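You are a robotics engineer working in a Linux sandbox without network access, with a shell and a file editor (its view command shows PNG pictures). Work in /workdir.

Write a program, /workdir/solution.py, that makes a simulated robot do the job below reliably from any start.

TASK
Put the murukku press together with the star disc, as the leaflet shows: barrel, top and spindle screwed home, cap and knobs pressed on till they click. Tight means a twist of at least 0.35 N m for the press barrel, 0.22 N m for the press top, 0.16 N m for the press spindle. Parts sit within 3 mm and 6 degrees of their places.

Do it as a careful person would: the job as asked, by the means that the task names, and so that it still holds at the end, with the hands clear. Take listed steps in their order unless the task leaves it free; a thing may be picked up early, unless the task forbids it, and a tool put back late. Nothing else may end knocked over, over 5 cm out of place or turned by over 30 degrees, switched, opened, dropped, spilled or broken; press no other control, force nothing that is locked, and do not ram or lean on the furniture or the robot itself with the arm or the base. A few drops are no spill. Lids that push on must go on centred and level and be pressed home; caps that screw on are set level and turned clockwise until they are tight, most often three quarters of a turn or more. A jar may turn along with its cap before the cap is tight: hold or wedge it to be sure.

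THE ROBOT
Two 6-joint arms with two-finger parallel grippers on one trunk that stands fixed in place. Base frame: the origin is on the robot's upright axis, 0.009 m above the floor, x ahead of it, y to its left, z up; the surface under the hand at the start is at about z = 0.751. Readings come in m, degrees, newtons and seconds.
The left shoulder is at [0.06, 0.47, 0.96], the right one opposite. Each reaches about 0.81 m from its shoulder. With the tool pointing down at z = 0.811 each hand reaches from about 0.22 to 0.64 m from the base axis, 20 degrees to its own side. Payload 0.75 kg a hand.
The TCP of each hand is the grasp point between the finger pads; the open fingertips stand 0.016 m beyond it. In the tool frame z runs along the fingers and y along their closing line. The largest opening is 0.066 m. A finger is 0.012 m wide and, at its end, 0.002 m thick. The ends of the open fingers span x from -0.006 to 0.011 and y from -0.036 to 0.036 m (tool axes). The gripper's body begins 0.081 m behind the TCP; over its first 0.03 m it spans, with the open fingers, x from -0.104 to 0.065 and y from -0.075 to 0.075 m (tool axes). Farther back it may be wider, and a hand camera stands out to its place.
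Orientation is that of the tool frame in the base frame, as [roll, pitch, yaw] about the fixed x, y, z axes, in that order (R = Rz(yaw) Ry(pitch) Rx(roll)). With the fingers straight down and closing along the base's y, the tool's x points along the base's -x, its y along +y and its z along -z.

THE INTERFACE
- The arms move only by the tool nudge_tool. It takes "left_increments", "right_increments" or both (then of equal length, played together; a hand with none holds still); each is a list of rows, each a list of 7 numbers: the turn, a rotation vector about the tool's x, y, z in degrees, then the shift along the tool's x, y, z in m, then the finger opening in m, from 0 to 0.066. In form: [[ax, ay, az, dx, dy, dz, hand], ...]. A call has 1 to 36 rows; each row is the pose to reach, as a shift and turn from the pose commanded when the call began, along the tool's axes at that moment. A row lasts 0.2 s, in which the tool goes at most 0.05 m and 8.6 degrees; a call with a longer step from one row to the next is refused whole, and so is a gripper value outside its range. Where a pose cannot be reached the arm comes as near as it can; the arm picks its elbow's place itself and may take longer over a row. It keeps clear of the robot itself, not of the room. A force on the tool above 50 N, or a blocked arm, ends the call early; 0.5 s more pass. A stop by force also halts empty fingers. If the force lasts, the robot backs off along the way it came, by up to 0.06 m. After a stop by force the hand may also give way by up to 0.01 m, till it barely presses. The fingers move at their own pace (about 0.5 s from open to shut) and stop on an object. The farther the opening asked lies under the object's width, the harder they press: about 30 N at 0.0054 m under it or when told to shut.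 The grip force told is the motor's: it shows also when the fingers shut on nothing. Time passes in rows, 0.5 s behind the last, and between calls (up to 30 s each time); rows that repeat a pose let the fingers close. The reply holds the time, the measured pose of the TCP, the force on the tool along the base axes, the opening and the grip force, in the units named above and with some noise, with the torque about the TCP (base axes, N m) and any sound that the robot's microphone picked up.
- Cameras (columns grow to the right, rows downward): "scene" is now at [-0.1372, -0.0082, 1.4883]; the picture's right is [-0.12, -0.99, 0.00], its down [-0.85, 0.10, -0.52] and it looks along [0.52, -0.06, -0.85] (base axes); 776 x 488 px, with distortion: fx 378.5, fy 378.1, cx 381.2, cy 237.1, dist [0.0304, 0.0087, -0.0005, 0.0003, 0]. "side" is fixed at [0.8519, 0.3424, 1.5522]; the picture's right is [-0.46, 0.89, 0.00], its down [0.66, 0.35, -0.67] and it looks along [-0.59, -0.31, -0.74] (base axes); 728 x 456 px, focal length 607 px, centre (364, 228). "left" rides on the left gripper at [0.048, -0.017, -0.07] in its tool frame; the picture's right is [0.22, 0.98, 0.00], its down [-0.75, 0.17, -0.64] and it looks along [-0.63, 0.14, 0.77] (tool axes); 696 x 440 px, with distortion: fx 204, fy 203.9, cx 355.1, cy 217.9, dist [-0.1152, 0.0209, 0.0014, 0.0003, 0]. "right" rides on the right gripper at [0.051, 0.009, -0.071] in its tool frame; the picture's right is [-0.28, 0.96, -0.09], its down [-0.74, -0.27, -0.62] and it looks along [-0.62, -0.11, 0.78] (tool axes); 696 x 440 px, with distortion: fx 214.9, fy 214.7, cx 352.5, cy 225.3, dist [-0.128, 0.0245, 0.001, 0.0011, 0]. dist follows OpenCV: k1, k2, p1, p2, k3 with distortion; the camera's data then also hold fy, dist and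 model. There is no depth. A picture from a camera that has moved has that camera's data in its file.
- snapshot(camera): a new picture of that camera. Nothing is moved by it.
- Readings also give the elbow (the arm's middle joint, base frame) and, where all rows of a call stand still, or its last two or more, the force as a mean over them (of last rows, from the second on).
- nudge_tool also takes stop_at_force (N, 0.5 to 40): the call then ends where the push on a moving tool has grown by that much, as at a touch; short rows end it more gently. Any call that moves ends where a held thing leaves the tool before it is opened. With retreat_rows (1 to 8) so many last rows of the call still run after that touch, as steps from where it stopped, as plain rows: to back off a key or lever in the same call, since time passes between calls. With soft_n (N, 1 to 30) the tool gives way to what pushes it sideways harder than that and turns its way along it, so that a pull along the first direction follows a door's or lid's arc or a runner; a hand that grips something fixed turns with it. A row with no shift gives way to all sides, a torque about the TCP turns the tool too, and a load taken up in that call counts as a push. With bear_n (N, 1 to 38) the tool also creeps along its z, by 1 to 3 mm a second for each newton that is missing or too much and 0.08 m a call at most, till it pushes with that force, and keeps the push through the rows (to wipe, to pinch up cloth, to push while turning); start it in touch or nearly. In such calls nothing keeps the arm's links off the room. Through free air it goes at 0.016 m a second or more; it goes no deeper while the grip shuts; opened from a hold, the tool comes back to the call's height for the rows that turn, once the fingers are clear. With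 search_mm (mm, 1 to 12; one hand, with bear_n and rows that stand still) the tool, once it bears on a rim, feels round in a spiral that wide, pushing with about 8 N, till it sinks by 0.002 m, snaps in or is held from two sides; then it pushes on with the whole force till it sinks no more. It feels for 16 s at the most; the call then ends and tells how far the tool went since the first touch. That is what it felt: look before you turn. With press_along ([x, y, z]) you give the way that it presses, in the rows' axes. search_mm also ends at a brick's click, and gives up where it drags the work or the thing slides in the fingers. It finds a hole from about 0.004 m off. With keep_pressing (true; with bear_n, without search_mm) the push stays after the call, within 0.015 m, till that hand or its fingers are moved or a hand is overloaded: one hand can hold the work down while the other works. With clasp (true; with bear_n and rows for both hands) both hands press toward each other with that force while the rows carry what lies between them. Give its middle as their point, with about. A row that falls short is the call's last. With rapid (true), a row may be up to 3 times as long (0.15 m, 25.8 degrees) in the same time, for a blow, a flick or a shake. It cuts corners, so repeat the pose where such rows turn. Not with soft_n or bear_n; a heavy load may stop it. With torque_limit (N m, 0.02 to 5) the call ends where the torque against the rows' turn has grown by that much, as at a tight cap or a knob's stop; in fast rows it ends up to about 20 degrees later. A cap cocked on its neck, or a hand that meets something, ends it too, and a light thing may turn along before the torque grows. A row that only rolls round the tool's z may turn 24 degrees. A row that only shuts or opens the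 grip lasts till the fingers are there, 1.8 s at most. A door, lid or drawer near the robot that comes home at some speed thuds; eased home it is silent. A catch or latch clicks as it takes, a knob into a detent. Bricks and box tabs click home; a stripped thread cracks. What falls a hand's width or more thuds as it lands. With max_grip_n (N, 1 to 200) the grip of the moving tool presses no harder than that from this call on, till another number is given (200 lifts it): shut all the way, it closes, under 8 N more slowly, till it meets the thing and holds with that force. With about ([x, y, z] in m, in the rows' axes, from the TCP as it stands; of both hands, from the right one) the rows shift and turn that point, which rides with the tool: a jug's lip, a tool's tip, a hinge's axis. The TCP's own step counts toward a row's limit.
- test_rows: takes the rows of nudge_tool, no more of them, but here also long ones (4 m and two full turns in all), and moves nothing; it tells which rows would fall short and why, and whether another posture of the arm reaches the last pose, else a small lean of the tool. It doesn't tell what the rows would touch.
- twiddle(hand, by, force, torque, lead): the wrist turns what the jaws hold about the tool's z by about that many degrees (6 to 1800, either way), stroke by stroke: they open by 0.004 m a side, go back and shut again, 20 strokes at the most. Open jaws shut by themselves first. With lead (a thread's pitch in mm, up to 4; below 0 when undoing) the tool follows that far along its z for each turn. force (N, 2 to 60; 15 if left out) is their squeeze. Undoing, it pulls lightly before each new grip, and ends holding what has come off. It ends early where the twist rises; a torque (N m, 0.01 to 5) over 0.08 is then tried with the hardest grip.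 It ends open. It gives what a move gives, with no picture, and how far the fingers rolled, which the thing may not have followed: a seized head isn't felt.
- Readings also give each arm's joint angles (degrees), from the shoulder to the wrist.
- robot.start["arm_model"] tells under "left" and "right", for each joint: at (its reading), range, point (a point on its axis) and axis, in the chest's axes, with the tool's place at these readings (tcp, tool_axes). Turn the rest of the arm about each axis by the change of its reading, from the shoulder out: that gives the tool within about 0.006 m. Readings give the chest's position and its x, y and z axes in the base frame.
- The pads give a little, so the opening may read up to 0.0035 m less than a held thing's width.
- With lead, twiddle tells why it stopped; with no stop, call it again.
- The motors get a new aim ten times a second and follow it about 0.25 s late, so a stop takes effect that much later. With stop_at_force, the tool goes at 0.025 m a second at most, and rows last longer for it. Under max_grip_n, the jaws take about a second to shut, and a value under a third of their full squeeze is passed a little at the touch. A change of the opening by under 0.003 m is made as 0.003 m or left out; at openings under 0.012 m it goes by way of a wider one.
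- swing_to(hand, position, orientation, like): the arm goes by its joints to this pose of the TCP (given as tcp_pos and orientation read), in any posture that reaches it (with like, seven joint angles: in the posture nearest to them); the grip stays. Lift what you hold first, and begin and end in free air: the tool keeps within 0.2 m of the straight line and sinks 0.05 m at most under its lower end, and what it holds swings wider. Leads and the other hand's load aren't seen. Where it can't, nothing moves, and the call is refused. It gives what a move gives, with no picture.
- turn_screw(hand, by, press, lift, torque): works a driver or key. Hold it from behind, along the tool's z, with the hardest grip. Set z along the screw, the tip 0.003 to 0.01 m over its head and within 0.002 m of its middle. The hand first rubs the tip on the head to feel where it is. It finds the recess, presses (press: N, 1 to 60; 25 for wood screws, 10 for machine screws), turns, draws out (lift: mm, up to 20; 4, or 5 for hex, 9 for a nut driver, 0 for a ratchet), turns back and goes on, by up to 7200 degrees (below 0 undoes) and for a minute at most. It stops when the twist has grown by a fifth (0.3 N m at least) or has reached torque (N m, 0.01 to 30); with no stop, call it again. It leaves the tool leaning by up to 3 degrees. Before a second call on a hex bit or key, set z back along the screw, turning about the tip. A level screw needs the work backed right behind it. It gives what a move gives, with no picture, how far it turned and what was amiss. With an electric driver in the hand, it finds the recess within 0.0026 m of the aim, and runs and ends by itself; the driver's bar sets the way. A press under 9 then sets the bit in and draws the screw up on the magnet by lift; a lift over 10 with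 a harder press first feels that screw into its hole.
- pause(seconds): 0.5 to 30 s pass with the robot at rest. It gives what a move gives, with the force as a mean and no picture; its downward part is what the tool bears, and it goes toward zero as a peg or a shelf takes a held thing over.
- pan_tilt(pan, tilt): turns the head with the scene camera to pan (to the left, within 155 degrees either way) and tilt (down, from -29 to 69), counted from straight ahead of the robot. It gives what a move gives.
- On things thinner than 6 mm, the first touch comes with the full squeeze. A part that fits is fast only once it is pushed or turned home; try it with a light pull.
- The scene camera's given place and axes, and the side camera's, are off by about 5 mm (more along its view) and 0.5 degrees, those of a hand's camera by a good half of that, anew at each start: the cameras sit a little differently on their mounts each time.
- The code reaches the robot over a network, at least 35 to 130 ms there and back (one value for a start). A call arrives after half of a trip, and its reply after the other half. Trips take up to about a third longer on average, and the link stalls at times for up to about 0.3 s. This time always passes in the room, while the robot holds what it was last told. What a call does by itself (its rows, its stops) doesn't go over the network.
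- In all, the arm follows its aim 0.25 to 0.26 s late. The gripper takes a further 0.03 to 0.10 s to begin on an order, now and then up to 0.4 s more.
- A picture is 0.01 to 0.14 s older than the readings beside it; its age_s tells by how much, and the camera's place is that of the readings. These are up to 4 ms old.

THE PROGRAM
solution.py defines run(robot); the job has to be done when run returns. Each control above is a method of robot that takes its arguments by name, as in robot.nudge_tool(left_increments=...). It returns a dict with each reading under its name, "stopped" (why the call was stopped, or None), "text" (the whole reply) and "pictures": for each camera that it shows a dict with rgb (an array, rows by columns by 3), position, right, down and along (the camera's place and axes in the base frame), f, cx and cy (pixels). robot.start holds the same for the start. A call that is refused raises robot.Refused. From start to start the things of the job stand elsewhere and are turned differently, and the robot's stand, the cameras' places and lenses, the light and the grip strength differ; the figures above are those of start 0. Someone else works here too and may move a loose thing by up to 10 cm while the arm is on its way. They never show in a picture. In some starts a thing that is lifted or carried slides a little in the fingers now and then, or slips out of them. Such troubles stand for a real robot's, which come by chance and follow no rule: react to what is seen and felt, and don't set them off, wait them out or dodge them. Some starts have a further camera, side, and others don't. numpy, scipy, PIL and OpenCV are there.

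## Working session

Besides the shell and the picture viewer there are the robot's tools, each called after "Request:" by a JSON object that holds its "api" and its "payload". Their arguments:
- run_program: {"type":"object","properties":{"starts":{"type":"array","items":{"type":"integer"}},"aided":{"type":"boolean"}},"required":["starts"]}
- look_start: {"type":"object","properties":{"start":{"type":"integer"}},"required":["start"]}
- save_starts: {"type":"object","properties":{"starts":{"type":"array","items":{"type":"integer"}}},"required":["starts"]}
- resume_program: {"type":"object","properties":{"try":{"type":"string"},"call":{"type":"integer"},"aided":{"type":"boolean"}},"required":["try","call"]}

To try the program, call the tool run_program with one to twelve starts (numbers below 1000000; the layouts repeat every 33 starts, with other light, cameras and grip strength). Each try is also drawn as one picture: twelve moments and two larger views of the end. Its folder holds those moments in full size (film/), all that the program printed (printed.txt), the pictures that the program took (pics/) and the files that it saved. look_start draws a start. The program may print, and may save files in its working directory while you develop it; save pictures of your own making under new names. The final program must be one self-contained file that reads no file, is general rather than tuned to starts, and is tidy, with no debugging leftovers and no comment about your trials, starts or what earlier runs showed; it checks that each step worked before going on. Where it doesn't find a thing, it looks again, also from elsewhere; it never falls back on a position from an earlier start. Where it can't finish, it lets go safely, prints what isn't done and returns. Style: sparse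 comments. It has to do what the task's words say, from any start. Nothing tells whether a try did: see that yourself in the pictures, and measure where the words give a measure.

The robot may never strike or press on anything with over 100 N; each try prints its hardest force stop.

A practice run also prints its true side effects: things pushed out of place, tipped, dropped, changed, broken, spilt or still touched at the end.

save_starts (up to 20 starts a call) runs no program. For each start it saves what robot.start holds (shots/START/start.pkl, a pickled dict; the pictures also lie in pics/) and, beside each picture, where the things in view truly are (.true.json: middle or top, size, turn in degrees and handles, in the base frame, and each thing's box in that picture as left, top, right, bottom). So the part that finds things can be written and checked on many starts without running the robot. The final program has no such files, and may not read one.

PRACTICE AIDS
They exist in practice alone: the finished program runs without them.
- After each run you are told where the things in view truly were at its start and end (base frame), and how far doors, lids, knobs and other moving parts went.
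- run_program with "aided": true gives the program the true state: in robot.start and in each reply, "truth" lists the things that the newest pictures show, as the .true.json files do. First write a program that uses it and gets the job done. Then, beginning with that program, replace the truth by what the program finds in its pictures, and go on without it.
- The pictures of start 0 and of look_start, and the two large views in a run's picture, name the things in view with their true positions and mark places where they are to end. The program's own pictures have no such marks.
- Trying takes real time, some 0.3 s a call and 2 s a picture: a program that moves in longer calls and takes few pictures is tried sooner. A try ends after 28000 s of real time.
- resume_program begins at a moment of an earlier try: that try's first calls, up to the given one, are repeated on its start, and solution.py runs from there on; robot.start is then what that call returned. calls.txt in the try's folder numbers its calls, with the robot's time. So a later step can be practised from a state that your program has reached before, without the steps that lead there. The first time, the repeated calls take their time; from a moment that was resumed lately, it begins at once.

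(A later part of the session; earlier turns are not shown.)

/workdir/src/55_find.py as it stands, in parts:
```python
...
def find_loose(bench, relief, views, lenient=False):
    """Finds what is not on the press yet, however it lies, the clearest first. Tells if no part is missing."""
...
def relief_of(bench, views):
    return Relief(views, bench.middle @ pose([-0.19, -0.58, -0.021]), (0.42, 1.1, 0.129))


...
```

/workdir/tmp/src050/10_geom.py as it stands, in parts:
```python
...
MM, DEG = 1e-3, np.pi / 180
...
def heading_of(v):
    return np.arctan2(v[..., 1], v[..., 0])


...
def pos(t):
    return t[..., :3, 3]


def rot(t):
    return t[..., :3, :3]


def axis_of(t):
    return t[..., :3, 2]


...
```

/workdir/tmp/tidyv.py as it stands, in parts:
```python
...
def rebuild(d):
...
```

```bash
cd /workdir && cat src/80_run.py src/40_arm.py
```

```text
def run(robot):
    bench = Bench(Bot(robot))
    try:
        survey(bench)
        for kind in STEPS:
            Fitting(bench, kind).carry_out()
        print('The press is put together.', *bench.doubts)
    except Trouble as trouble:
        print(f'Stopped: {trouble}. Not done:', ', '.join(bench.wanted))
        if bench.press:
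            with suppress(Trouble):
                free_hands(bench)


# ---------------------------------------------------------------- moving

class Arm(Chain):
    """Drives one arm in joint space, allowing for the joints' friction and softness."""
    SAG = np.array([0, 3.47, 1.78, 9.4, 5.0, 0]) * DEG
    FRICTION, RUB = np.array([0.145, 0.415, 0.39, 0.06, 0.157, 0.13]) * DEG, np.array([0, 0.52, 0, 0.35, 0.4, 0])
    STIFFNESS = np.array([43, 200, 227, 10.4, 37, 10.4])

    def __init__(self, bot, name):
        super().__init__(bot.robot.start, name)
        self.bot = bot
        self.q = self.joints(bot.reply)
        self.asked, self.load, self.hold, self.plans = WIDE, None, None, []
        self.halted()
        self.eye = View(bot.reply['pictures'][name], self, self.q, WIDE).relative(self.at)
        self.parked = self.solve(pose([0.3, 0.5 * self.side, 1.08], DOWN))

    @property
    def at(self):
        return self.tool(self.q)

    @property
    def opening(self):
        return self.bot.reply[self.name + '_opening']

    @property
    def holding(self):
        return self.asked == 0 and self.opening > 3 * MM

    @property
    def force(self):
        return np.array(self.bot.reply.get(self.name + '_mean force', self.bot.reply[self.name + '_wrist_force']))

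    def twist(self, centre):
        """The torque on the tool about the upright through a point."""
        return (self.bot.reply[self.name + '_wrist_torque'] + np.cross(pos(self.at) - centre, self.force))[2]

    @property
    def other(self):
        return self.bot.arms[self.side > 0]

    def balls(self, q, opening, load=None):
        """The centres and radii of balls that make up the hand, its load and the forearm, in each posture."""
        balls = hand_balls(opening)
        if load:
            balls = np.vstack([balls, np.pad(load.skin(), ((0, 0), (0, 1)))])
        elbow, wrist, _ = self.links(q)
        forearm = wrist[:, None] + np.linspace(0, 1, 7)[:, None] * (elbow - wrist)[:, None]
        return np.concatenate([apply(self.tool(q), balls[:, :3]), forearm], 1), np.r_[balls[:, 3], [0.05] * 7]

    def send(self, aims, **options):
        """Plays joint aims as rows, with more rows between those that lie too far apart. Tells if they were stopped."""
        rows, last = [], self.aim
        for aim in aims:
            step = step_between(self.nominal(last), self.nominal(aim))
            count = int(max(norm(step[:3]) / 0.046, norm(step[3:]) / (8 * DEG))) + 1
            rows += list(np.linspace(last, aim, count + 1)[1:])
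            last = aim
        for first in range(0, len(rows), 36):
            part = np.array(rows[first:first + 36])
            steps = inverse(self.nominal(self.aim)) @ self.nominal(part)
            table = np.c_[turn_of(rot(steps)) / DEG, pos(steps), np.full(len(part), self.asked)]
            self.aim = part[-1]
            reply = self.bot.call('nudge_tool', **{self.name + '_increments': table.tolist()}, **options)
            if reply['stopped'] or 'out of reach' in reply['text']:
                return self.halted() and bool(reply['stopped'])
        return False

    def halted(self):
        self.aim, self.unsure = self.relaxed(), True
        return True

    def relaxed(self):
        """The aim that just holds the arm where it is."""
        self.bias, self.going = np.zeros((2, 6)), np.zeros(6)
        return self.aims_for(self.q[None])[0]

    def anchor(self):
        """A swing on the spot makes the aim known again after a stop."""
        if self.unsure:
            self.swing(self.q)

    def bending(self, q, wrench):
        """How far the aims have to lie beyond the joints for the tool to exert this force and torque."""
        return self.jacobian(q).T @ wrench / self.STIFFNESS

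    def aims_for(self, path):
        """The aims lead the joints by their sag under the weight of the arm and its load, and by their friction."""
        elbow, wrist, tool = self.links(path[:, None] + np.vstack([np.zeros(6), 1e-5 * np.eye(6)]))
        heights = np.array([0.29 * elbow + 0.467 * wrist + 0.243 * pos(tool), pos(tool)])[..., 2]
        own, carried = (heights[..., 1:] - heights[..., :1]) / 1e-5
        sags = self.SAG * own + WEIGHTS.get(self.load and self.load.kind, 0) / self.STIFFNESS * carried
        aims = []
        for q, last, sag in zip(path, [self.q, *path], sags):
            self.going = np.clip(self.going + (q - last) / (0.02 * DEG), -1, 1)
            aims.append(q + sag + self.bias[0] + self.going * (self.FRICTION + self.RUB * abs(sag) + self.bias[1]))
        return aims

    def follow(self, path, rest=2, push=0, **options):
        """Goes along a path, bearing down on the way if asked to. Tells if it was stopped."""
        aims = self.aims_for(np.array(path))
        pushing = [aim + self.bending(q, np.r_[-push * Z, 0, 0, 0]) for aim, q in zip(aims, path)]
        return self.send(pushing + rest * aims[-1:], **options)

    def swing(self, goal):
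        """Leaves the way to the robot. Tells if it was stopped."""
        self.bias = np.zeros((2, 6))
        aim = self.aims_for(goal[None])[0]
        t = self.nominal(aim)
        try:
            reply = self.bot.call('swing_to', hand=self.name, position=pos(t).tolist(),
                                  orientation=Rotation.from_matrix(rot(t)).as_euler('xyz', degrees=True).tolist(),
                                  like=np.insert(aim * self.signs / DEG, 2, 0).tolist())
        except Trouble:
            return self.travel(goal)
        self.aim, self.unsure = aim, False
        return bool(reply['stopped']) and self.halted()

    def travel(self, goal):
        """Goes straight in joint space, easing in and out. Tells if it was stopped."""
        line = np.linspace(self.q, goal, 41)
        steps = np.array([step_between(*pair) for pair in zip(self.tool(line[:-1]), self.tool(line[1:]))])
        rows = np.max([norm(steps[:, :3]) / 0.04, norm(steps[:, 3:]) / (7 * DEG),
                       abs(np.diff(line.T)).max(0) / (7 * DEG)], 0)
        count = int(rows.sum()) + 4
        speed = np.minimum(np.minimum(np.arange(count), np.arange(count)[::-1]) + 1, 4)
        shares = np.interp(np.cumsum(speed) / speed.sum() * rows.sum(),
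                           np.r_[0, np.cumsum(rows)], np.linspace(0, 1, 41))
        self.bias = np.zeros((2, 6))
        stopped = self.follow(self.q + np.outer(shares, goal - self.q), 0)
        return stopped or abs(self.q - goal).max() > 10 * DEG and self.halted()

    def line_to(self, target, pace=0.01):
        start = self.at
        step = step_between(start, target)
        count = int(max(norm(step[:3]) / pace, norm(step[3:]) / (6 * DEG))) + 1
        return self.solve(np.array([nudged(start, step * k / count) for k in range(1, count + 1)]), self.q[4])

    def track(self, path, rest):
        """Follows a path and learns from the miss at its end."""
        if self.follow(path, rest):
            raise Trouble(self.bot.reply['stopped'])
        self.bias = np.clip(self.bias + (path[-1] - self.q) * [np.full(6, 0.3), 0.2 * self.going],
                            -0.6 * DEG, 0.6 * DEG)

    def move(self, target, pace=0.01):
        self.track(self.line_to(target, pace), 2)

    def creep(self, target, point, across=0.3 * MM, up=0.8 * MM):
        """Takes a point of the tool (given at the target) nearer, by the joints that can do it most finely.
        Tells if it is there already."""
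        weigh = np.block([[np.eye(3), -skew(point - pos(target))], [np.zeros((3, 3)), np.eye(3)]])
        weigh /= np.array([across, across, up, 0.7 * DEG, 0.7 * DEG, 1.5 * DEG])[:, None]
        miss = weigh @ step_between(self.at, target)
        if max(norm(miss[:2]), abs(miss[2]), norm(miss[3:])) < 1.4:
            return True
        effect, choices = weigh @ self.jacobian(self.q), grid(*[[0, 1]] * 6)[1:]
        moves = np.linalg.pinv(effect * choices[:, None]) @ miss
        scatter = choices * (0.025 * DEG + 0.1 * abs(np.sign(moves) - self.going) * self.FRICTION)
        left = norm(moves @ effect.T - miss) ** 2 + norm(scatter * norm(effect.T)) ** 2
        self.track([self.q + moves[np.argmin(left)]], 1)
        return False

    def settle(self, target, point, tries, **limits):
        return any(self.creep(target, point, **limits) for _ in range(tries))

    def grip(self, opening, force=200):
        self.asked = float(np.clip(opening, 0, WIDE))
        self.send([self.aim] * 2, max_grip_n=force)
        return self.opening

    def look(self):
        if not self.bot.still:
            self.bot.call('pause', seconds=0.5)
        picture = self.bot.call('snapshot', camera=self.name)['pictures'][self.name]
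        view = View(picture, self, self.q, self.opening)
        view.mask_fingers((self.other.at, self.other.opening))
        return view


class Bot:
    def __init__(self, robot):
        self.robot, self.reply, self.still, self.heard = robot, robot.start, True, ''
        self.arms = [Arm(self, 'left'), Arm(self, 'right')]

    def call(self, control, **arguments):
        try:
            reply = getattr(self.robot, control)(**arguments)
        except self.robot.Refused as refusal:
            raise Trouble(str(refusal)) from refusal
        self.heard += str(reply.get('heard', ''))
        if 'left_joint angles' in reply:
            self.reply, self.still = reply, control != 'swing_to'
            for arm in self.arms:
                arm.q = arm.joints(reply)
        return reply

    def look(self):
        return View(self.call('snapshot', camera='scene')['pictures']['scene'])
```

```bash
cd /workdir && sed -n 120,205p src/70_fitting.py
```

```text
            if self.carried.tilt < 7 * DEG:
                return
        raise Trouble('it keeps slipping in the fingers')

    def lowest(self):
        """How low the load may be taken; the disc and the piston go as far as the fingers can follow."""
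        if self.kind not in ('disc', 'piston'):
            return self.seat.rest - 2.5
        heights = np.arange(self.seat.rest + 5, self.seat.home, -0.5)
        fingers = apply(np.array([self.aimed(h) for h in heights]), hand_balls(self.arm.opening + 6 * MM)[:, :3])
        room = self.bench.part(self.seat.under).distance(fingers).min(1)
        return heights[np.minimum.accumulate(room) > 2.5 * MM].min(initial=heights[0])

    def lower(self, aside):
        """Lets the load down into its seat. Tells if it went in."""
        arm, entry, lowest = self.arm, self.seat.entry, self.lowest()
        hover = max(entry + 2.8, lowest)
        if self.offset(self.carried)[1] < entry:
            arm.move(shifted(arm.at, (self.spot(hover + 4) - pos(self.carried.at)) * Z), 0.006)
        arm.move(self.aimed(hover + 4), 0.006)
        self.sight_load()
        arm.settle(shifted(self.aimed(hover), aside), self.spot(hover), 10, up=1.4 * MM)
        note('  settled', (pos(self.carried.at) - self.spot(entry)) / MM)
        if self.kind == 'disc':
            return self.offset(self.carried)[0] < 0.9
        bias, stalls, height = arm.bias, 0, self.offset(self.carried)[1]
        while stalls < 6 and height > lowest + 1.5:
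            goal = max(height - (2.5 if height > entry - 4 else 6), lowest)
            arm.creep(shifted(self.aimed(goal), aside), self.spot(goal))
            height, before = self.offset(self.carried)[1], height
            stalls = 0 if before - height > 0.5 else stalls + (1 if height > entry + 1.2 else 3)
            note('    down', (pos(self.carried.at) - self.spot(entry)) / MM, arm.force[2])
        arm.bias = bias
        self.sight_load()
        return self.seated()

    def seated(self):
        """Tells if the load is in its seat. The spindle's thread may catch at its very tip."""
        (off, height), (_, entry, rest, _) = self.offset(self.carried), self.seat
        highest = entry + 1.5 if self.kind == 'spindle' else rest + min(2.2, 0.55 * (entry - rest))
        return height < highest and off < 2.6 + 0.3 * max(entry - height - 2.5, 0)

    def first_stroke(self, tool):
        """The postures of a clockwise turn from this tool pose, as far as the arm gets."""
        path = self.arm.solve(turned(tool, about(2, -np.arange(0, self.arc + 1, STRIDE) * DEG), self.spot(0)),
                              self.arm.q[4])
        good = (self.arm.slack(path) > 0) & (abs(np.diff(path, axis=0, prepend=path[:1])).max(1) < 30 * DEG)
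        good &= self.bench.gaps(self.arm, path, self.arm.opening + 0.01).min(1) > 2 * MM
        return path[:max(np.cumprod(good).sum(), 1)]

    def insert(self):
        arm = self.arm
        self.offer()
        for reach, heading in [(0, 0), (0, 0), (0.9, 0), (0.9, 120), (0.9, 240), (1.7, 60), (1.7, 180), (1.7, 300)]:
            if self.lower(reach * MM * about(2, heading * DEG)[:, 0]):
                break
        else:
            raise Trouble('it does not go in')
        if self.arc:
            arm.follow(self.first_stroke(self.aimed(self.offset(self.carried)[1] - 4)))
        if self.kind == 'cap':
            self.push(40)
        self.part, self.bench.placed = self.carried, [self.carried]
        draw_back(arm, arm.opening + (0.006 if self.kind == 'piston' else 0.011))
        self.inspect()

    def inspect(self):
        """Finds how the part sits on the press."""
        (_, entry, rest, home), height = self.seat, self.offset(self.part)[1]
        heights = [np.clip(height, home, entry)] if self.kind in THREADS else sorted({home, min(rest, entry), height})
        upright = uprighting(axis_of(self.part.at)) @ rot(self.part.at)
        guesses = [self.part.moved(pose(self.spot(height), upright)) for height in heights]
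        views = self.views(guesses[:1])
        guesses = [self.part.moved(pose(self.spot(height), about(2, yaw * DEG) @ upright))
                   for height, yaw in grid(heights, range(0, 180 if self.kind == 'handle' else 1, 12))]
        part, score = likeliest(guesses, views, np.array([0.7, 0.7, 3]) * MM, np.array([1.5, 1.5, 4]) * DEG,
                                self.bench.press)
        if score < 0.33 and self.kind in THREADS:
            cocked = [part.moved(pose(self.spot(entry), about(2, yaw * DEG) @ about(0, 15 * DEG)))
                      for yaw in range(0, 360, 60)]
            other = likeliest(cocked, views, 3 * MM, 4 * DEG, self.bench.press)
            part, score = other if other[1] > score + 0.1 else (part, score)
        note('  INSPECT', self.bot.robot.n, self.offset(part)[0], self.offset(part)[1] - self.seat.home, part.tilt / DEG, score)
        # The empty stand has rims like the disc's, but not its colour.
        steepest = max(views, key=lambda v: unit(pos(v.pose) - part.middle)[2])
        empty = self.kind == 'disc' and miscolour(hue_of(part, [steepest]), BRASS) > 0.1
```

```bash
cd /workdir && cat src/45_bench.py src/50_survey.py src/26_parts.py
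```

```text
# ---------------------------------------------------------------- room to move

CLUTTER = 0.12
STEPS = ['disc', 'barrel', 'piston', 'top', 'spindle', 'handle', 'cap', 'knob', 'knob']


class Bench:
    """The table and what stands on it."""

    def __init__(self, bot):
        self.bot = bot
        self.level, self.scale, self.card, self.front, self.station = ROUGH_TABLE, 1.0, None, None, None
        self.press, self.placed, self.loose, self.boards = [], [], [], []
        self.unseen, self.lost, self.snags, self.doubts, self.colours = CLUTTER, False, [], [], {}

    @property
    def solids(self):
        return self.press + self.placed + self.loose

    @property
    def wanted(self):
        """The parts that are still to be fitted, in their order."""
        return list((Counter(STEPS) - Counter(thing.kind for thing in self.press)).elements())

    @property
    def middle(self):
        """A frame amid the work, square to the leaflet."""
        return (pose([*pos(self.card)[:2], self.level], about(2, heading_of(-axis_of(self.card))))
                @ pose([-0.085, -0.12, 0]))

    def part(self, kind):
        return next(thing for thing in self.press if thing.kind == kind)

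    def ground(self, points, inset=0):
        """The height of the table or the board under each point."""
        raised = np.any([board.distance(points * [1, 1, 0] + board.middle * Z) < -inset for board in self.boards], 0)
        return self.level + 8 * MM * self.scale * raised

    def distance(self, points, skip=()):
        """Loose parts, the boards' rims and the stand's legs may be brushed, so these count as less solid."""
        on_card = (points - pos(self.card)) @ rot(self.card)
        card = np.max([abs(on_card[..., 0]) - CARD_WIDTH / 2, on_card[..., 2],
                       points[..., 2] - self.level - CARD_HEIGHT * np.cos(CARD_LEAN) - 0.012], 0)
        trunk = np.maximum(points[..., 0] - 0.19, points[..., 2] - 0.845)
        least = np.min([points[..., 2] - self.level - self.unseen, card - 2 * MM, trunk], 0)
        hull = [Slab(t.at, [130, 130, 225]) if self.unseen else Thing('legs', t.at, t.scale) for t in self.press[:1]]
        for thing in self.solids + self.boards + hull:
            if thing not in skip:
                near = ((points - thing.middle) ** 2).sum(-1) < (thing.extent + 0.05) ** 2
                gap = thing.distance(points[near])
                if thing in self.loose and thing.kind in STEPS:
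                    gap = np.maximum(gap, 1.7 * MM + 0.15 * gap)
                elif thing in self.boards:
                    gap = np.clip(0.6 * MM, gap, thing.distance(points[near], 5 * MM))
                elif thing in hull and not self.unseen:
                    gap = np.maximum(gap, 1.7 * MM)
                least[near] = np.minimum(least[near], gap)
        return least

    def astray(self, points):
        """How far points lie outside the part of the table whose things are known."""
        known = ([t.skin() for t in self.solids]
                 + [apply(b.at, grid([-1, 1], [-1, 1], [0]) * b.half) for b in self.boards])
        hull = ConvexHull(np.vstack(known + [grid([-0.3, 0.25], [-0.6, 0.6], [0])])[:, :2]).equations
        return (points[..., :2] @ hull[:, :2].T + hull[:, 2]).max(-1)

    def gaps(self, arm, q, opening, load=None, skip=()):
        """The distances of the hand's, the forearm's and a load's points from everything else."""
        points, radii = arm.balls(q, opening, load)
        least = self.distance(points, skip)
        others, sizes = arm.other.balls(np.vstack([arm.other.q, *arm.other.plans]), WIDE)
        for size in (0, 0.017, 0.03, 0.05):
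            tree = cKDTree(others[:, abs(sizes - size) < 0.004].reshape(-1, 3))
            least = np.minimum(least, tree.query(points, distance_upper_bound=0.13)[0] - size - 0.008)
        low = points[..., 2] - radii < self.level + CLUTTER + 0.01
        least -= radii
        if low.any() and not self.unseen:
            # Other things stand behind the leaflet and far to the sides; nearer by, they are merely possible.
            size = np.broadcast_to(radii, low.shape)[low]
            known = 0.04 - self.astray(points[low]) - size
            before_card = (pos(self.card) - points[low]) @ rot(self.middle)[:, 0] - 0.01 - size
            least[low] = np.minimum(least[low], np.clip(np.minimum(before_card, 3 * MM), known, known + 0.08))
        return least

    def cost(self, arm, tools, opening, rises, thing=None, skip=(), wrist=None):
        """How awkward it is to come straight down to each tool pose at a thing; infinite where that can't be done."""
        wrist, total = arm.solve(tools, wrist)[:, 4], np.zeros(len(tools))
        for rise in rises:
            slack = arm.slack(arm.solve(shifted(tools, rise * Z), wrist))
            total = np.maximum(total, np.where(slack < 0, np.inf, 1.5 * np.exp(-abs(slack) / (8 * DEG))))
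        for rise in rises:
            left = np.isfinite(total)
            q = arm.solve(shifted(tools[left], rise * Z), wrist[left])
            gaps = self.gaps(arm, q, opening, skip=(thing, *skip))
            if thing:
                points, radii = arm.balls(q, opening)
                gaps = np.minimum(gaps, 2 * (thing.distance(points) - radii))
            crowding = 0.05 * np.exp(-abs(gaps) / (4 * MM)) + np.exp(-abs(gaps) / (0.6 * MM))
            total[left] += np.where(gaps.min(1) < 0.5 * MM, np.inf, crowding.sum(1))
        return total

    def route(self, arm, goal, load=None):
        """How much the best way to the goal lacks of a safe distance from everything, and its joint waypoints."""
        ends = np.array([arm.q, goal])
        room, tips = self.gaps(arm, ends, arm.opening, load).min(1), pos(arm.tool(ends))

        def spare(a, b):
            path = a + (b - a) * np.sin(np.linspace(0, np.pi / 2, int(abs(b - a).max() / (2 * DEG)) + 12))[:, None] ** 2
            wanted = (room + 0.2 * norm(pos(arm.tool(path))[:, None] - tips)).min(1) - MM
            return min((self.gaps(arm, path, arm.opening, load).min(1) - np.minimum(wanted, 0.022)).min(), 0)

        def exits(q):
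            t, found = arm.tool(q), [(0, 0, q)]
            inward = unit((arm.shoulder - pos(t)) * [1, 1, 0])
            steps = [rise * Z for rise in (0.06, 0.13, 0.22, 0.3)]
            steps += [far * way + rise * Z for way in (-axis_of(t), arm.side * Y, -X, inward)
                      for far, rise in ((0.07, 0.01), (0.14, 0.03), (0.1, 0.12))]
            for step in steps:
                vias = arm.solve(shifted(t, step + np.linspace(0, 0.2, 11)[:, None] * inward), q[4])
                for via in vias[vias[:, 2] > arm.crook + 16 * DEG][:1]:
                    via = via if arm.slack(via) > 0 and abs(via - q).max() < 1.5 else np.r_[via[:3], q[3:]]
                    found.append((norm(step), spare(q, via), via))
            return found

        best, way = spare(*ends), []
        if best < 0:
            for first, last in sorted(product(*map(exits, ends)), key=lambda pair: pair[0][0] + pair[1][0]):
                if min(first[1], last[1]) > best + 0.5 * MM:
                    least = min(first[1], last[1], spare(first[2], last[2]))
                    if least > best:
                        best, way = least, [via for far, _, via in (first, last) if far]
        return -best, way + [goal]

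    def go(self, arm, goal, load=None, leeway=0.018):
        """A stop on the way need not be a touch: at long reach, friction may pass for a force."""
        for allowed in (leeway, 0.03, 0.03):
            arm.anchor()
            lack, way = self.route(arm, goal, load)
            note('   route', -lack / MM) if lack > 2 * MM else 0
            if lack > allowed:
                raise Trouble('there is no free way for the arm')
            if not (any(arm.travel(via) for via in way) or arm.swing(goal)):
                return
            note('STOPPED', self.bot.robot.n, str(self.bot.reply['stopped'])[:70])
            if load and not arm.holding:
                raise Trouble('it slipped out of the fingers')
        raise Trouble('the arm is stopped on its way')

    def park(self, arm):
        arm.plans = []
        if abs(arm.q - arm.parked).max() > 5 * DEG:
            self.go(arm, arm.parked, leeway=0.03)


# ---------------------------------------------------------------- looking round

def look_for_card(bot):
    for pan, tilt in ((0, 47), (15, 40), (-15, 40), (0, 55)):
        bot.call('pan_tilt', pan=pan, tilt=tilt)
        bot.call('pause', seconds=0.5)
        view = bot.look()
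        card, contrast = find_card(view)
        if contrast > 12:
            return view, card
    raise Trouble('the leaflet is not to be seen')


def steepness(eye, points):
    """The weight of a view for mapping these points from above."""
    return np.clip(unit(eye - points)[..., 2] - 0.62, 0, 1)


def viewpoints(bench, arm, spots, count, heights, marks=None):
    """Varied postures from which the hand's camera covers these spots of the table, and shows the marks."""
    chance, tries = np.random.default_rng(), 90 * count
    p = chance.choice(spots, tries) + chance.uniform([-0.06, -0.06, heights[0]], [0.06, 0.06, heights[1]], (tries, 3))
    yaw, lean, roll = chance.uniform([-100, -38, -28], [100, 28, 28], (tries, 3)).T * DEG
    q = arm.solve(pose(p, about(2, heading_of(p - arm.shoulder))
                       @ about(1, -lean) @ about(0, roll) @ about(2, yaw) @ DOWN), 1)
    q = q[arm.slack(q) > 3 * DEG]
    q = q[bench.gaps(arm, q, WIDE).min(1) > 0.025]
    tools = arm.tool(q)
    cover = arm.eye.shows(apply(inverse(tools), spots)) * steepness(pos(tools @ arm.eye.pose)[:, None], spots)
    bonus = 1 if marks is None else 0.3 + np.sqrt(arm.eye.shows(apply(inverse(tools), marks)).mean(1))
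    chosen = []
    for lot in np.array_split(np.arange(len(q)), count)[:len(q)]:
        gain = bonus * (cover / (0.15 + cover[chosen].sum(0)) ** 1.5).sum(1)
        chosen.append(lot[gain[lot].argmax()])
    return q[sorted(chosen, key=lambda k: -arm.side * q[k, 0])]


def sweep(bench, arm, postures):
    views = []
    for q in postures:
        bench.go(arm, q)
        views.append(arm.look())
    bench.park(arm)
    return views


def look_round(bench, count):
    views = []
    marks = apply(bench.card, grid(np.linspace(-0.18, 0.18, 6), np.linspace(0.03, 0.27, 4), [0]))
    for arm in bench.bot.arms:
        spots = apply(bench.middle, grid(np.arange(-0.13, 0.22, 0.03), arm.side * np.arange(-0.04, 0.5, 0.03), [0]))
        spots = spots[(spots - pos(bench.card)) @ axis_of(bench.card) > -0.03 if arm.side > 0 else slice(None)]
        views += sweep(bench, arm, viewpoints(bench, arm, spots, count, (0.16, 0.22), marks))
    return views


PIN = 53.1
SHAPES = {
    'stand': [Lathe([(0, 0), (70, 0), (74.8, 3), (74.8, 11), (71.5, 14.2), (0, 14.2)]),
              Lathe([(18.3, 59.3), (33.8, 59.3), (33.8, 76), (25.5, 76), (25.5, 64.6), (18.3, 64.6)])],
    'disc': [Lathe([(0, 0), (23.5, 0), (23.9, 2.5), (0, 2.5)])],
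    'barrel': [Lathe([(22, 0), (24.5, 0), (24.5, 11.6), (27.8, 11.6), (27.8, 17), (25, 17), (25, 75), (22, 75)])],
    'piston': [Lathe([(0, 0), (20, 0), (21.2, 1), (21.2, 8.3), (7, 8.3), (7, 57.3), (10, 57.3),
                      (10, 72.2), (0, 72.2)])],
    'top': [Lathe([(25.7, 0), (28.8, 0), (28.8, 14.5), (26.9, 16), (13, 16), (13, 31.3), (12.1, 32), (6.1, 32),
                   (6.1, 12.3), (25.7, 12.3)])],
    'spindle': [Lathe([(0, 0), (4, 0), (5.4, 1.5), (5.4, 49.2), (11, 49.2), (11, 61), (5.4, 61), (5.4, 72.7),
                       (3.2, 72.7), (3.2, 79.7), (2, 81), (0, 81)])],
    'handle': [Lathe([(5.4, 0), (10.9, 0), (10.9, 12), (5.4, 12)]),
               Lathe([(0, 0.6), (6.8, 0.6), (6.8, 8), (0, 8)], stretch=54),
               *(Lathe([(0, 8), (3.4, 8), (3.4, 23), (2.6, 24), (0, 24)], x=x) for x in (PIN, -PIN))],
    'cap': [Lathe([(4, 0), (8.8, 0), (8.8, 9), (6.1, 11.8), (0, 11.8), (0, 9), (4, 9)])],
    'knob': [Lathe([(4.3, 0), (8.5, 0), (8.8, 6.3), (11, 15.5), (11.4, 21.2), (11, 26.2), (7.8, 30.8), (0, 30.8),
                    (0, 17), (4.3, 17)])],
    'legs': [Lathe([(0, 14), (65, 14), (60, 45), (50, 63), (34, 72), (34, 60), (0, 60)])],
    'peg': [Lathe([(0, 0), (12, 0), (12, 9), (0, 9)])],
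    'holder': [Lathe([(6.7, 0), (14.8, 0), (14.8, 30), (6.7, 30)])],
    'bottle cap': [Lathe([(0, 0), (18.5, 0), (18.5, 51), (0, 51)])],
}
SHAPES['spare disc'] = SHAPES['disc']
WEIGHTS = {'disc': 0.3, 'barrel': 2.2, 'piston': 0.9, 'top': 1.7, 'spindle': 0.7, 'handle': 0.5}
```

```bash
cd /workdir && cat src/55_find.py; cat tmp/tidyv.py; cat tmp/ed.py; cat mk.sh; cat py
```

```text
# ---------------------------------------------------------------- finding things

# Spans of redness and yellowness.
BRASS, GREY = [(0.08, 0.2), (0.45, 1.3)], [(-0.08, -0.12), (0.06, 0.05)]
WOOD, PALE_WOOD = [(0.26, -0.05), (0.47, 0.33)], [(0.08, 0.21), (0.18, 0.4)]
# Each loose thing's colour and the tilts at which it can rest, with the plainest to see first.
LOOKS = {'disc': (BRASS, [0]), 'top': (BRASS, [0, 133, 90, 180]), 'piston': (GREY, [0, 100, 180]),
         'barrel': (BRASS, [0, 92, 180, 84, 100]), 'holder': (None, [0]), 'bottle cap': (None, [0, 90]),
         'handle': (GREY, [0, 90, 133]), 'cap': (GREY, [0, 90, 180]), 'peg': (PALE_WOOD, [0]),
         'knob': (WOOD, [0, 88, 180]), 'spindle': (GREY, [0, 76, 84, 96])}


def resting(kind, scale, tilts=None, step=None):
    """The thing in each way that it can lie, with its middle over the origin."""
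    for tilt in tilts or LOOKS[kind][1]:
        thing = Thing(kind, pose(r=about(0, tilt * DEG)), scale)
        flat = shifted(thing.at, -thing.middle * [1, 1, 0] - thing.skin()[:, 2].min() * Z)
        period = 2 * np.pi if tilt % 180 else np.pi if kind == 'handle' else 0.01
        for yaw in np.arange(0, period, step or min(6 * MM / thing.extent, 0.3)):
            yield thing.moved(pose(r=about(2, yaw)) @ flat)


def stencil(thing, count=40):
    """Points, channels and weights that tell the thing from above; edges of each direction count alike."""
    points, tangents = thing.edges(np.array([0.001, 0, 0.6]), 2 * MM)
    angle = 2 * heading_of(tangents)
    rarity = np.cumsum(1 / np.exp(1.5 * np.cos(angle - angle[:, None])).sum(1))
    edge = np.searchsorted(rarity, np.arange(0.5, count) / count * rarity[-1])
    # Lying, the spindle's thread glitters, and a knob's gloss runs along it.
    speckled, glossy = (thing.kind == kind and np.sin(thing.tilt) > 0.5 for kind in ('spindle', 'knob'))
    body = apply(thing.at, grid([-4 * MM, 0, 4 * MM], [0], np.linspace(0.05, 0.95, 12 * speckled) * thing.height))
    ridge = apply(thing.at, grid([-4.5, -1.5, 1.5, 4.5], [6], np.linspace(3, 20, 4 * glossy)) * MM)
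    points = np.vstack([points[edge], ridge])
    angle = np.r_[angle[edge], np.full(len(ridge), 2 * heading_of(axis_of(thing.at)))]
    return (np.vstack([points, points, body]), np.repeat([0, 1, 2], [len(points), len(points), len(body)]),
            np.r_[np.cos(angle), -np.sin(angle), np.ones(len(body))] / count)


class Relief:
    """The edges on which several views agree, in level layers over the table."""
    CELL = np.array([1.5, 1.5, 3]) * MM

    def __init__(self, views, corner, size):
        self.corner = corner
        nx, ny, layers = (np.array(size) / self.CELL / [8, 8, 1]).astype(int)
        self.grain = np.zeros((layers, 3, 8 * nx, 8 * ny), np.float32)
        for k, layer in enumerate(self.grain):
            nodes = grid(8 * np.arange(-1, nx + 1) + 3.5, 8 * np.arange(-1, ny + 1) + 3.5, [k]) * self.CELL
            nodes = apply(corner, nodes).reshape(nx + 2, ny + 2, 3)
            total = np.full(layer.shape[1:], 0.15, np.float32)
            for view in views:
                steep = steepness(pos(view.pose), nodes)
                used = np.flatnonzero(steep.any(0))
                if len(used) > 3:
                    pixels, weight = (cv2.resize(np.float32(m[:, used]), None, fx=8, fy=8)[8:-8, 8:-8]
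                                      for m in (view.project(nodes), steep))
                    weight *= cv2.remap(view.free, pixels, None, cv2.INTER_NEAREST)
                    tone = tone_of(cv2.remap(view.rgb, pixels, None, cv2.INTER_LINEAR))
                    span = slice(8 * used[0], 8 * used[-2])
                    layer[..., span] += weight * grain_of(tone, 0.03)
                    total[:, span] += weight
            layer /= total

    def cells(self, points):
        return apply(inverse(self.corner), points) / self.CELL

    def erase(self, points):
        """Drops the edges over and under a body that is known."""
        outline = cv2.convexHull(np.int32(self.cells(points).round()[:, [1, 0]].copy()))
        keep = np.ones(self.grain.shape[2:], np.uint8)
        self.grain *= cv2.erode(cv2.fillConvexPoly(keep, outline, 0), np.ones((3, 3)))

    def line_strength(self, frames):
        """How clear an edge runs along each frame's y."""
        cells = self.cells(apply(frames, grid([0], np.arange(-0.4, 0.4, 0.01), [0])))
        return -sample(self.grain[round(cells[0, 0, 2]), 0], cells[..., [1, 0]]).mean(1)

    def boards(self, foot):
        """The clearest board on each side of the stand's foot."""
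        _, split, k = self.cells(foot + 8 * MM * Z).round().astype(int)
        best = {}
        for yaw in np.arange(-25, 25.1, 1) * DEG:
            pairs = []
            for heading, sides in ((yaw, np.arange(162, 199, 3)), (yaw + 90 * DEG, np.arange(202, 244, 3))):
                across, along = about(2, heading)[:2, :2].T
                line = cv2.line(np.zeros((101, 101), np.float32), *np.int32(50.5 + np.outer([50, -50], along[::-1])), 1)
                edge = np.sin(2 * heading) * self.grain[k, 1] - np.cos(2 * heading) * self.grain[k, 0]
                edge = np.minimum(cv2.filter2D(edge, -1, line / line.sum()), 0.35)
                steps = np.outer(sides * MM / 2 / self.CELL[0], across).round().astype(int)
                pairs.append((sides, np.array([np.roll(edge, d, (0, 1)) + np.roll(edge, -d, (0, 1)) for d in steps])))
            total = sum(strength.max(0) for _, strength in pairs)
            for side in (1, -1):
                aside = side * (np.arange(total.shape[1]) - split) * self.CELL[1]
                _, score, _, (j, i) = cv2.minMaxLoc(total * ((aside > 0.16) & (aside < 0.3)))
                if side not in best or score > best[side][0]:
                    at = self.corner @ pose(self.CELL * [i, j, 0] + (foot - pos(self.corner)) * Z, about(2, yaw))
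                    best[side] = score, Slab(at, [sides[strength[:, i, j].argmax()] for sides, strength in pairs] + [8])
        return [board for _, board in best.values()]

    def miscolours(self, views, span, height):
        """How far the colour round each cell lies from this span, for a thing at this height."""
        nx, ny = self.grain.shape[2:]
        spots = apply(self.corner, grid(np.arange(0.5, nx, 2), np.arange(0.5, ny, 2), [0]) * self.CELL)
        spots[:, 2] = height
        total, weights = 0.01 * 0.15, 0.01
        for view in views:
            hue = -np.diff(np.log(sample(view.rgb, view.project(spots)) + 20.0) - view.chain.white)
            weight = steepness(pos(view.pose), spots) * view.shows(spots)
            total, weights = total + weight * np.minimum(miscolour(hue, span), 0.15), weights + weight
        return cv2.GaussianBlur(cv2.resize(np.float32(total / weights).reshape(nx // 2, -1), (ny, nx)), (0, 0), 2)

    def candidates(self, shapes, levels, count, penalties=None):
        """The scores and places where one of these shapes, set on one of these levels, fits best."""
        shape, found = self.grain.shape[2:], []
        for thing in shapes:
            points, channels, weights = stencil(thing)
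            for level, penalty in zip(levels, penalties or [0] * len(levels)):
                lift = (level - pos(self.corner)[2]) * Z
                score = np.zeros(shape, np.float32) - penalty
                for (*cell, k), channel, weight in zip(((points + lift) / self.CELL).round().astype(int),
                                                       channels, weights):
                    into, source = (tuple(slice(max(s * d, 0), n + min(s * d, 0)) for d, n in zip(cell, shape))
                                    for s in (-1, 1))
                    cv2.scaleAdd(self.grain[min(k, len(self.grain) - 1), channel][source], weight,
                                 score[into], score[into])
                for _ in range(count):
                    _, best, _, (j, i) = cv2.minMaxLoc(score)
                    cv2.circle(score, (j, i), 8, 0, -1)
                    found.append((best, thing.moved(self.corner @ shifted(thing.at, self.CELL * [i, j, 0] + lift))))
        chosen = []
        for best, thing in sorted(found, key=lambda pair: -pair[0]):
            near = [t for _, t in chosen if norm(thing.middle - t.middle) < thing.extent]
            same = any(norm(thing.middle - t.middle) < 0.012 and axis_of(thing.at) @ axis_of(t.at) > 0.7 for t in near)
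            if len(near) < 4 and not same:
                chosen.append((best, thing))
            if len(chosen) == count:
                break
        return chosen


def nearest_views(views, point, count=8):
    return sorted((v for v in views if v.shows(point)), key=lambda v: v.scale_at(point))[:count]


def tones_at(points, view):
    return np.log(sample(view.rgb, view.project(points[view.shows(points)])) + 20.0)


def balance_white(views, chain, card):
    paper = apply(card, grid(np.linspace(-0.19, 0.19, 16), np.linspace(0.02, 0.27, 12), [0]))
    tones = np.vstack([tones_at(paper, v) for v in views if v.chain is chain])
    tones = tones[tones.max(1) < np.log(270)]
    chain.white = np.median(tones - tones[:, 1:2], 0)


def hue_of(thing, views):
    """The thing's redness and yellowness against the leaflet's white."""
    points = thing.middle + 0.6 * (thing.skin() - thing.middle)
    return np.median(-np.diff(np.vstack([tones_at(points, v) - v.chain.white for v in views] + [0 * X])), 0)


def miscolour(hue, span):
    return 0 if span is None else norm(hue - np.clip(hue, *span))


def starriness(disc, views):
    """The star disc has a hole in its middle and nothing round it; the others have holes or a slot farther out."""
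    spots = grid(*[np.arange(-12, 12.1, 0.6) * MM] * 2, [2.5 * MM])
    radius, points = norm(spots[:, :2]) / MM, apply(disc.at, spots * disc.scale)
    tones = [tones_at(points, v) for v in views if v.shows(points).all()] or [0 * points]
    marks = norm(np.median([t - np.median(t, 0) for t in tones], 0))
    return marks[radius < 4].mean() / (np.percentile(marks[(radius > 8.5) & (radius < 12)], 98) + 0.01)


def find_fixtures(bench, relief, views):
    """The stand, which at first gives the table's height and the parts' size, the boards and the table's front edge."""
    new = not bench.press
    sizes = [Thing('stand', pose(), scale) for scale in np.unique(bench.scale + new * np.arange(-0.12, 0.14, 0.02))]
    score, stand = relief.candidates(sizes, np.unique(bench.level + new * np.arange(-18, 22, 3) * MM), 1)[0]
    if score < 0.2:
        raise Trouble('the stand is not to be seen')
    stand = stand.fitted(nearest_views(views, stand.middle, 12), np.array([3, 3, 3 * new]) * MM, growth=0.02 * new)
    bench.level, bench.scale, bench.station, bench.lost = pos(stand.at)[2], stand.scale, stand.middle, False
    bench.press = [t.moved(shifted(t.at, stand.middle - bench.press[0].middle)) for t in bench.press] or [stand]
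    near = nearest_views(views, bench.press[-1].middle)
    turns = [[t.moved(turned(t.at, r, stand.middle)) for t in bench.press]
             for r in about(2, np.arange(0, 360, 2.5) * DEG)]
    bench.press = max(turns, key=lambda press: sum(t.agreement(near) for t in press if t.kind in ('handle', 'knob')))
    x, yaw = grid(np.arange(-0.185, -0.08, MM), np.arange(-6, 6, 0.2) * DEG).T
    fronts = bench.middle @ pose(x[:, None] * X, about(2, yaw))
    bench.front = fronts[relief.line_strength(fronts).argmax()]
    bench.boards = relief.boards(pos(stand.at))


def rated(bench, relief, views, kind, count, leaning):
    """Where things of a kind may lie, or lean on something, and the merit of each, the likeliest first."""
    heights, found = [0, 8, 17] if kind == 'disc' else [0, 8, 14] if kind in ('cap', 'knob') else [0, 8], []
    shapes = [thing for size in ([0.93, 1, 1.07] if kind == 'disc' else [1])
              for thing in resting(kind, size * bench.scale)]
    levels, span = bench.level + np.array(heights) * MM * bench.scale, bench.colours.get(kind, LOOKS[kind][0])
    # On a board, a knob's edges are too faint to single it out without its colour.
    penalties = [1.5 * relief.miscolours(views, span, level + 0.014) for level in levels if kind == 'knob']
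    for score, thing in relief.candidates(shapes, levels, count, penalties):
        near = nearest_views(views, thing.middle)
        tilts = [0, 9 * DEG] if kind != 'handle' and np.sin(thing.tilt) < 0.1 else [5 * DEG]
        fits = [thing.fitted(near, 3 * MM, tilt, others=bench.solids, growth=0.03 * (kind == 'disc')) for tilt in tilts]
        for start in (thing, None, thing, None) * leaning:
            fits += scan([start or fits[-1]], near[:6], 3 * MM, 11 * DEG, bench.solids)[1]
        scores = [fit.agreement(near, bench.solids) - 0.08 * (k > 0) for k, fit in enumerate(fits)]
        thing, resting_tilt = fits[np.argmax(scores)], thing.tilt
        skin = thing.skin()
        gap = np.minimum(bench.distance(skin, bench.loose), skin[:, 2] - bench.ground(skin, 3.5 * MM)).min()
        afloat = max(gap - (11 if kind == 'disc' else 4) * MM, -gap - 4 * MM)
        unsteady = max(abs(thing.tilt - resting_tilt) - (45 if leaning else 15) * DEG, 0)
        merit = max(scores) + 0.6 * score - 1.5 * miscolour(hue_of(thing, near), span) - unsteady
        found.append((merit - np.clip(afloat / (30 * MM), 0, 0.15), thing))
    return sorted(found, key=lambda pair: -pair[0] + 0.06 * sum(
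        g.thing.kind == kind and norm(g.thing.middle - pair[1].middle) < 0.02 for g in bench.snags))


def find_loose(bench, relief, views, lenient=False):
    """Finds what is not on the press yet, however it lies, the clearest first. Tells if no part is missing."""
    wanted = bench.wanted
    missing = wanted + ['disc', 'disc', 'holder', 'bottle cap'] + ['peg'] * ('disc' not in wanted)
    relief.erase(apply(bench.card, grid([-0.21, 0.21], [0, 0.5], [0])))
    relief.erase(apply(bench.front, grid([-0.2, -0.02], [-0.7, 0.7], [0])))
    stand, bench.loose = bench.press[0], []
    relief.erase(Thing('top', stand.at, 1.2 * stand.scale).skin())
    for extra, leaning, kind in [*product((0.22, 0), [False], LOOKS), *product([-0.1 * lenient], [True], wanted)]:
        if kind not in missing:
            continue
        enough = extra + {'disc': 0.58, 'cap': 0.55, 'barrel': 0.36, 'spindle': 0.48, 'knob': 0.38}.get(kind, 0.41)
        for merit, thing in rated(bench, relief, views, kind, 6 + 4 * missing.count(kind), leaning):
            if all(norm(thing.middle - t.middle) > 0.016 and t.distance(thing.skin()).min() > -4 * MM
                   for t in bench.loose):
                note(kind, merit) if kind in missing and not extra else 0
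                if kind not in missing or merit < enough:
                    break
                missing.remove(kind)
                bench.loose.append(thing)
                relief.erase(thing.skin())
                if kind == 'knob' and merit > 0.5:
                    hue = hue_of(thing, nearest_views(views, thing.middle))
                    bench.colours.setdefault(kind, hue + [(-0.04, -0.07), (0.08, 0.07)])
    stars = {t: starriness(t, nearest_views(views, t.middle)) for t in bench.loose if t.kind == 'disc'}
    note('stars', list(stars.values()))
    for disc in stars:
        if 'disc' not in wanted or stars[disc] < max(1, *stars.values()):
            disc.kind = 'spare disc'
    return sum(t.kind in wanted for t in bench.loose) == len(wanted)


def relief_of(bench, views):
    return Relief(views, bench.middle @ pose([-0.19, -0.58, -0.021]), (0.42, 1.1, 0.129))


def search(bench):
    """Looks the table over anew."""
    for lenient in (False, True):
        bench.loose, bench.unseen = [], CLUTTER
        views = look_round(bench, 12)
        bench.unseen, relief = 0, relief_of(bench, views)
        if bench.lost:
            find_fixtures(bench, relief, views)
        if find_loose(bench, relief, views, lenient):
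            return


def survey(bench):
    """Learns how the arms truly stand and where everything is."""
    arms = bench.bot.arms
    for arm in arms:
        arm.swing(arm.parked)
    head, bench.card = look_for_card(bench.bot)
    views = []
    for count in (14, 8):
        views += look_round(bench, count)
        print_marks, _, fits = calibrate([head] + views, arms, bench.card)
        note('fits', fits)
        if all(sum(v.chain is arm and n > 15 for v, n in zip(views, fits[1:])) > 7 for arm in arms):
            break
    bench.card, bench.unseen = card_through(print_marks, bench.card), 0
    for arm in arms:
        balance_white(views, arm, bench.card)
    relief = relief_of(bench, views)
    find_fixtures(bench, relief, views)
    if not find_loose(bench, relief, views):
        search(bench)
"""rebuild the views of a try of the tidy file (no log), from its pictures"""
from lib import *
import json
def rebuild(d):
    n=d.split('start')[1]; st=pickle.load(open('shots/%s/start.pkl'%n,'rb'))
    b=Bench(Bot(FR(st))); V=[]; head=None
    mount={a.name:inverse(a.nominal(a.q))@View(st['pictures'][a.name]).read for a in b.bot.arms}
    for f in sorted(_glob('runs/%s/pics/*.png'%d),key=lambda x:int(os.path.basename(x).split('_')[0])):
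        k,c=os.path.basename(f)[:-4].split('_'); k=int(k)
        if k==0: continue
        p=json.load(open(f[:-4]+'.json')); p['file']=f
        if c=='scene': head=View(dict(p,rgb=cv2.imread(f)[...,::-1])); continue
        V.append((k,c,p))
    def view(k,c,p,w=1):
        a=b.bot.arms[c=='right']; p=dict(p,rgb=cv2.imread(p['file'])[...,::-1]); e=a.errors; a.errors=0*e
        q=a.solve(View(p).read@inverse(mount[c]),w); a.errors=e
        v=View(p,a,q,WIDE); v.n=k; return v
    b.card=find_card(head)[0]; views=[view(*x) for x in V[:28]]
    marks,_,fits=calibrate([head]+views,b.bot.arms,b.card)
    b.card,b.unseen=card_through(marks,b.card),0
    for a in b.bot.arms: balance_white(views,a,b.card)
    find_fixtures(b,relief_of(b,views),views)
    b.get=lambda lo,hi,w=1:[view(*x,w) for x in V if lo<=x[0]<=hi]
    return b,views
from glob import glob as _glob
import re
def sub(f,a,b,n=1):
    f=[x for x in __import__('glob').glob('/workdir/src/%s*'%f)][0] if f[0].isdigit() else f
    s=open(f).read(); assert s.count(a)>=1,('missing',a); assert n==0 or s.count(a)==n,('count',s.count(a),a); open(f,'w').write(s.replace(a,b))
def fun(f,name,new):
    """replace a def (function or method) by new text"""
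    f=[x for x in __import__('glob').glob('/workdir/src/%s*'%f)][0]
    s=open(f).read(); m=re.search(r'^( *)def %s\(.*\n(?:(?:\1 +.*)?\n)*'%name,s,re.M); assert m,name
    old=m.group(0); tail=old[len(old.rstrip('\n')):]
    open(f,'w').write(s.replace(old,new.strip('\n')+tail if new else ''))
#!/bin/sh
cd /workdir && cat src/[0-9]*.py dev/rec.py "$@" > solution.py && python -m py_compile solution.py
#!/bin/sh
cd /workdir; rm -f tmp/a.png; OMP_NUM_THREADS=1 OPENBLAS_NUM_THREADS=1 PYTHONPATH=/workdir:$PYTHONPATH exec python "$@"
```

```bash
cd /workdir && cat runs/053_start314/printed.txt; ls runs/053_start314 | head; cat > tmp/r314.py <<'E'
from tmp.tidyv import *
import time
b,views=rebuild('053_start314')
find_loose(b,relief_of(b,views),views)
for t in b.loose+b.press: print(t.kind,(t.middle/MM).round(),round(t.tilt/DEG),axis_of(t.at).round(2))
print('card',pos(b.card),axis_of(b.card),'front',pos(b.front),'level',b.level,b.scale)
for bd in b.boards: print(bd.middle,bd.half,heading_of(rot(bd.at)[:,0])/DEG)
del b.get
pickle.dump(dict(card=b.card,front=b.front,level=b.level,scale=b.scale,loose=[(t.kind,t.at,t.scale) for t in b.loose],press=[(t.kind,t.at,t.scale) for t in b.press],boards=[(x.at,x.half) for x in b.boards],errors=[a.errors for a in b.bot.arms],station=b.station),open('tmp/b314.pkl','wb'))
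E
./py tmp/r314.py; ls runs/ | tail -12
```

```text
spindle: no hand can take hold of it
spindle: no hand can take hold of it
spindle: it is not to be seen
spindle: it is not to be seen
spindle: it is not to be seen
spindle: it is not to be seen
spindle: it is not to be seen
Stopped: the spindle could not be fitted. Not done: spindle, handle, cap, knob, knob
calls.txt
film
film.png
pics
printed.txt
solution.py
disc [409. 145. 784.] 0 [ 0. -0.  1.]
spare disc [392. 214. 784.] 0 [ 0. -0.  1.]
spare disc [431.  67. 785.] 0 [0. 0. 1.]
top [350. 300. 782.] 0 [-0. -0.  1.]
piston [506.  98. 810.] 0 [0. 0. 1.]
holder [ 598. -205.  789.] 0 [-0. -0.  1.]
handle [ 522. -383.  785.] 1 [0.01 0.01 1.  ]
cap [ 525. -320.  781.] 0 [-0. -0.  1.]
knob [ 695. -312.  778.] 89 [-0.1   1.    0.01]
barrel [506. 316. 792.] 94 [ 0.51 -0.86 -0.06]
bottle cap [ 777. -490.  783.] 91 [-0.06  1.   -0.02]
knob [ 474. -295.  779.] 90 [-1.   -0.02 -0.  ]
spindle [ 731. -215.  776.] 81 [0.38 0.91 0.15]
stand [521. -60. 803.] 0 [-0.  0.  1.]
card [0.57 0.09 0.76] [-0.84 -0.22  0.5 ] front [ 0.38 -0.09  0.77] level 0.766981359132204 0.9595451662929925
[0.46 0.15 0.77] [0.08 0.11 0.  ] 12.908159573640578
[ 0.57 -0.28  0.77] [0.09 0.11 0.  ] 6.908159573640577
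052_start251
052_start266
052_start272
052_start278
052_start288
052_start293
053_start304
053_start309
053_start314
053_start319
053_start324
053_start329
```

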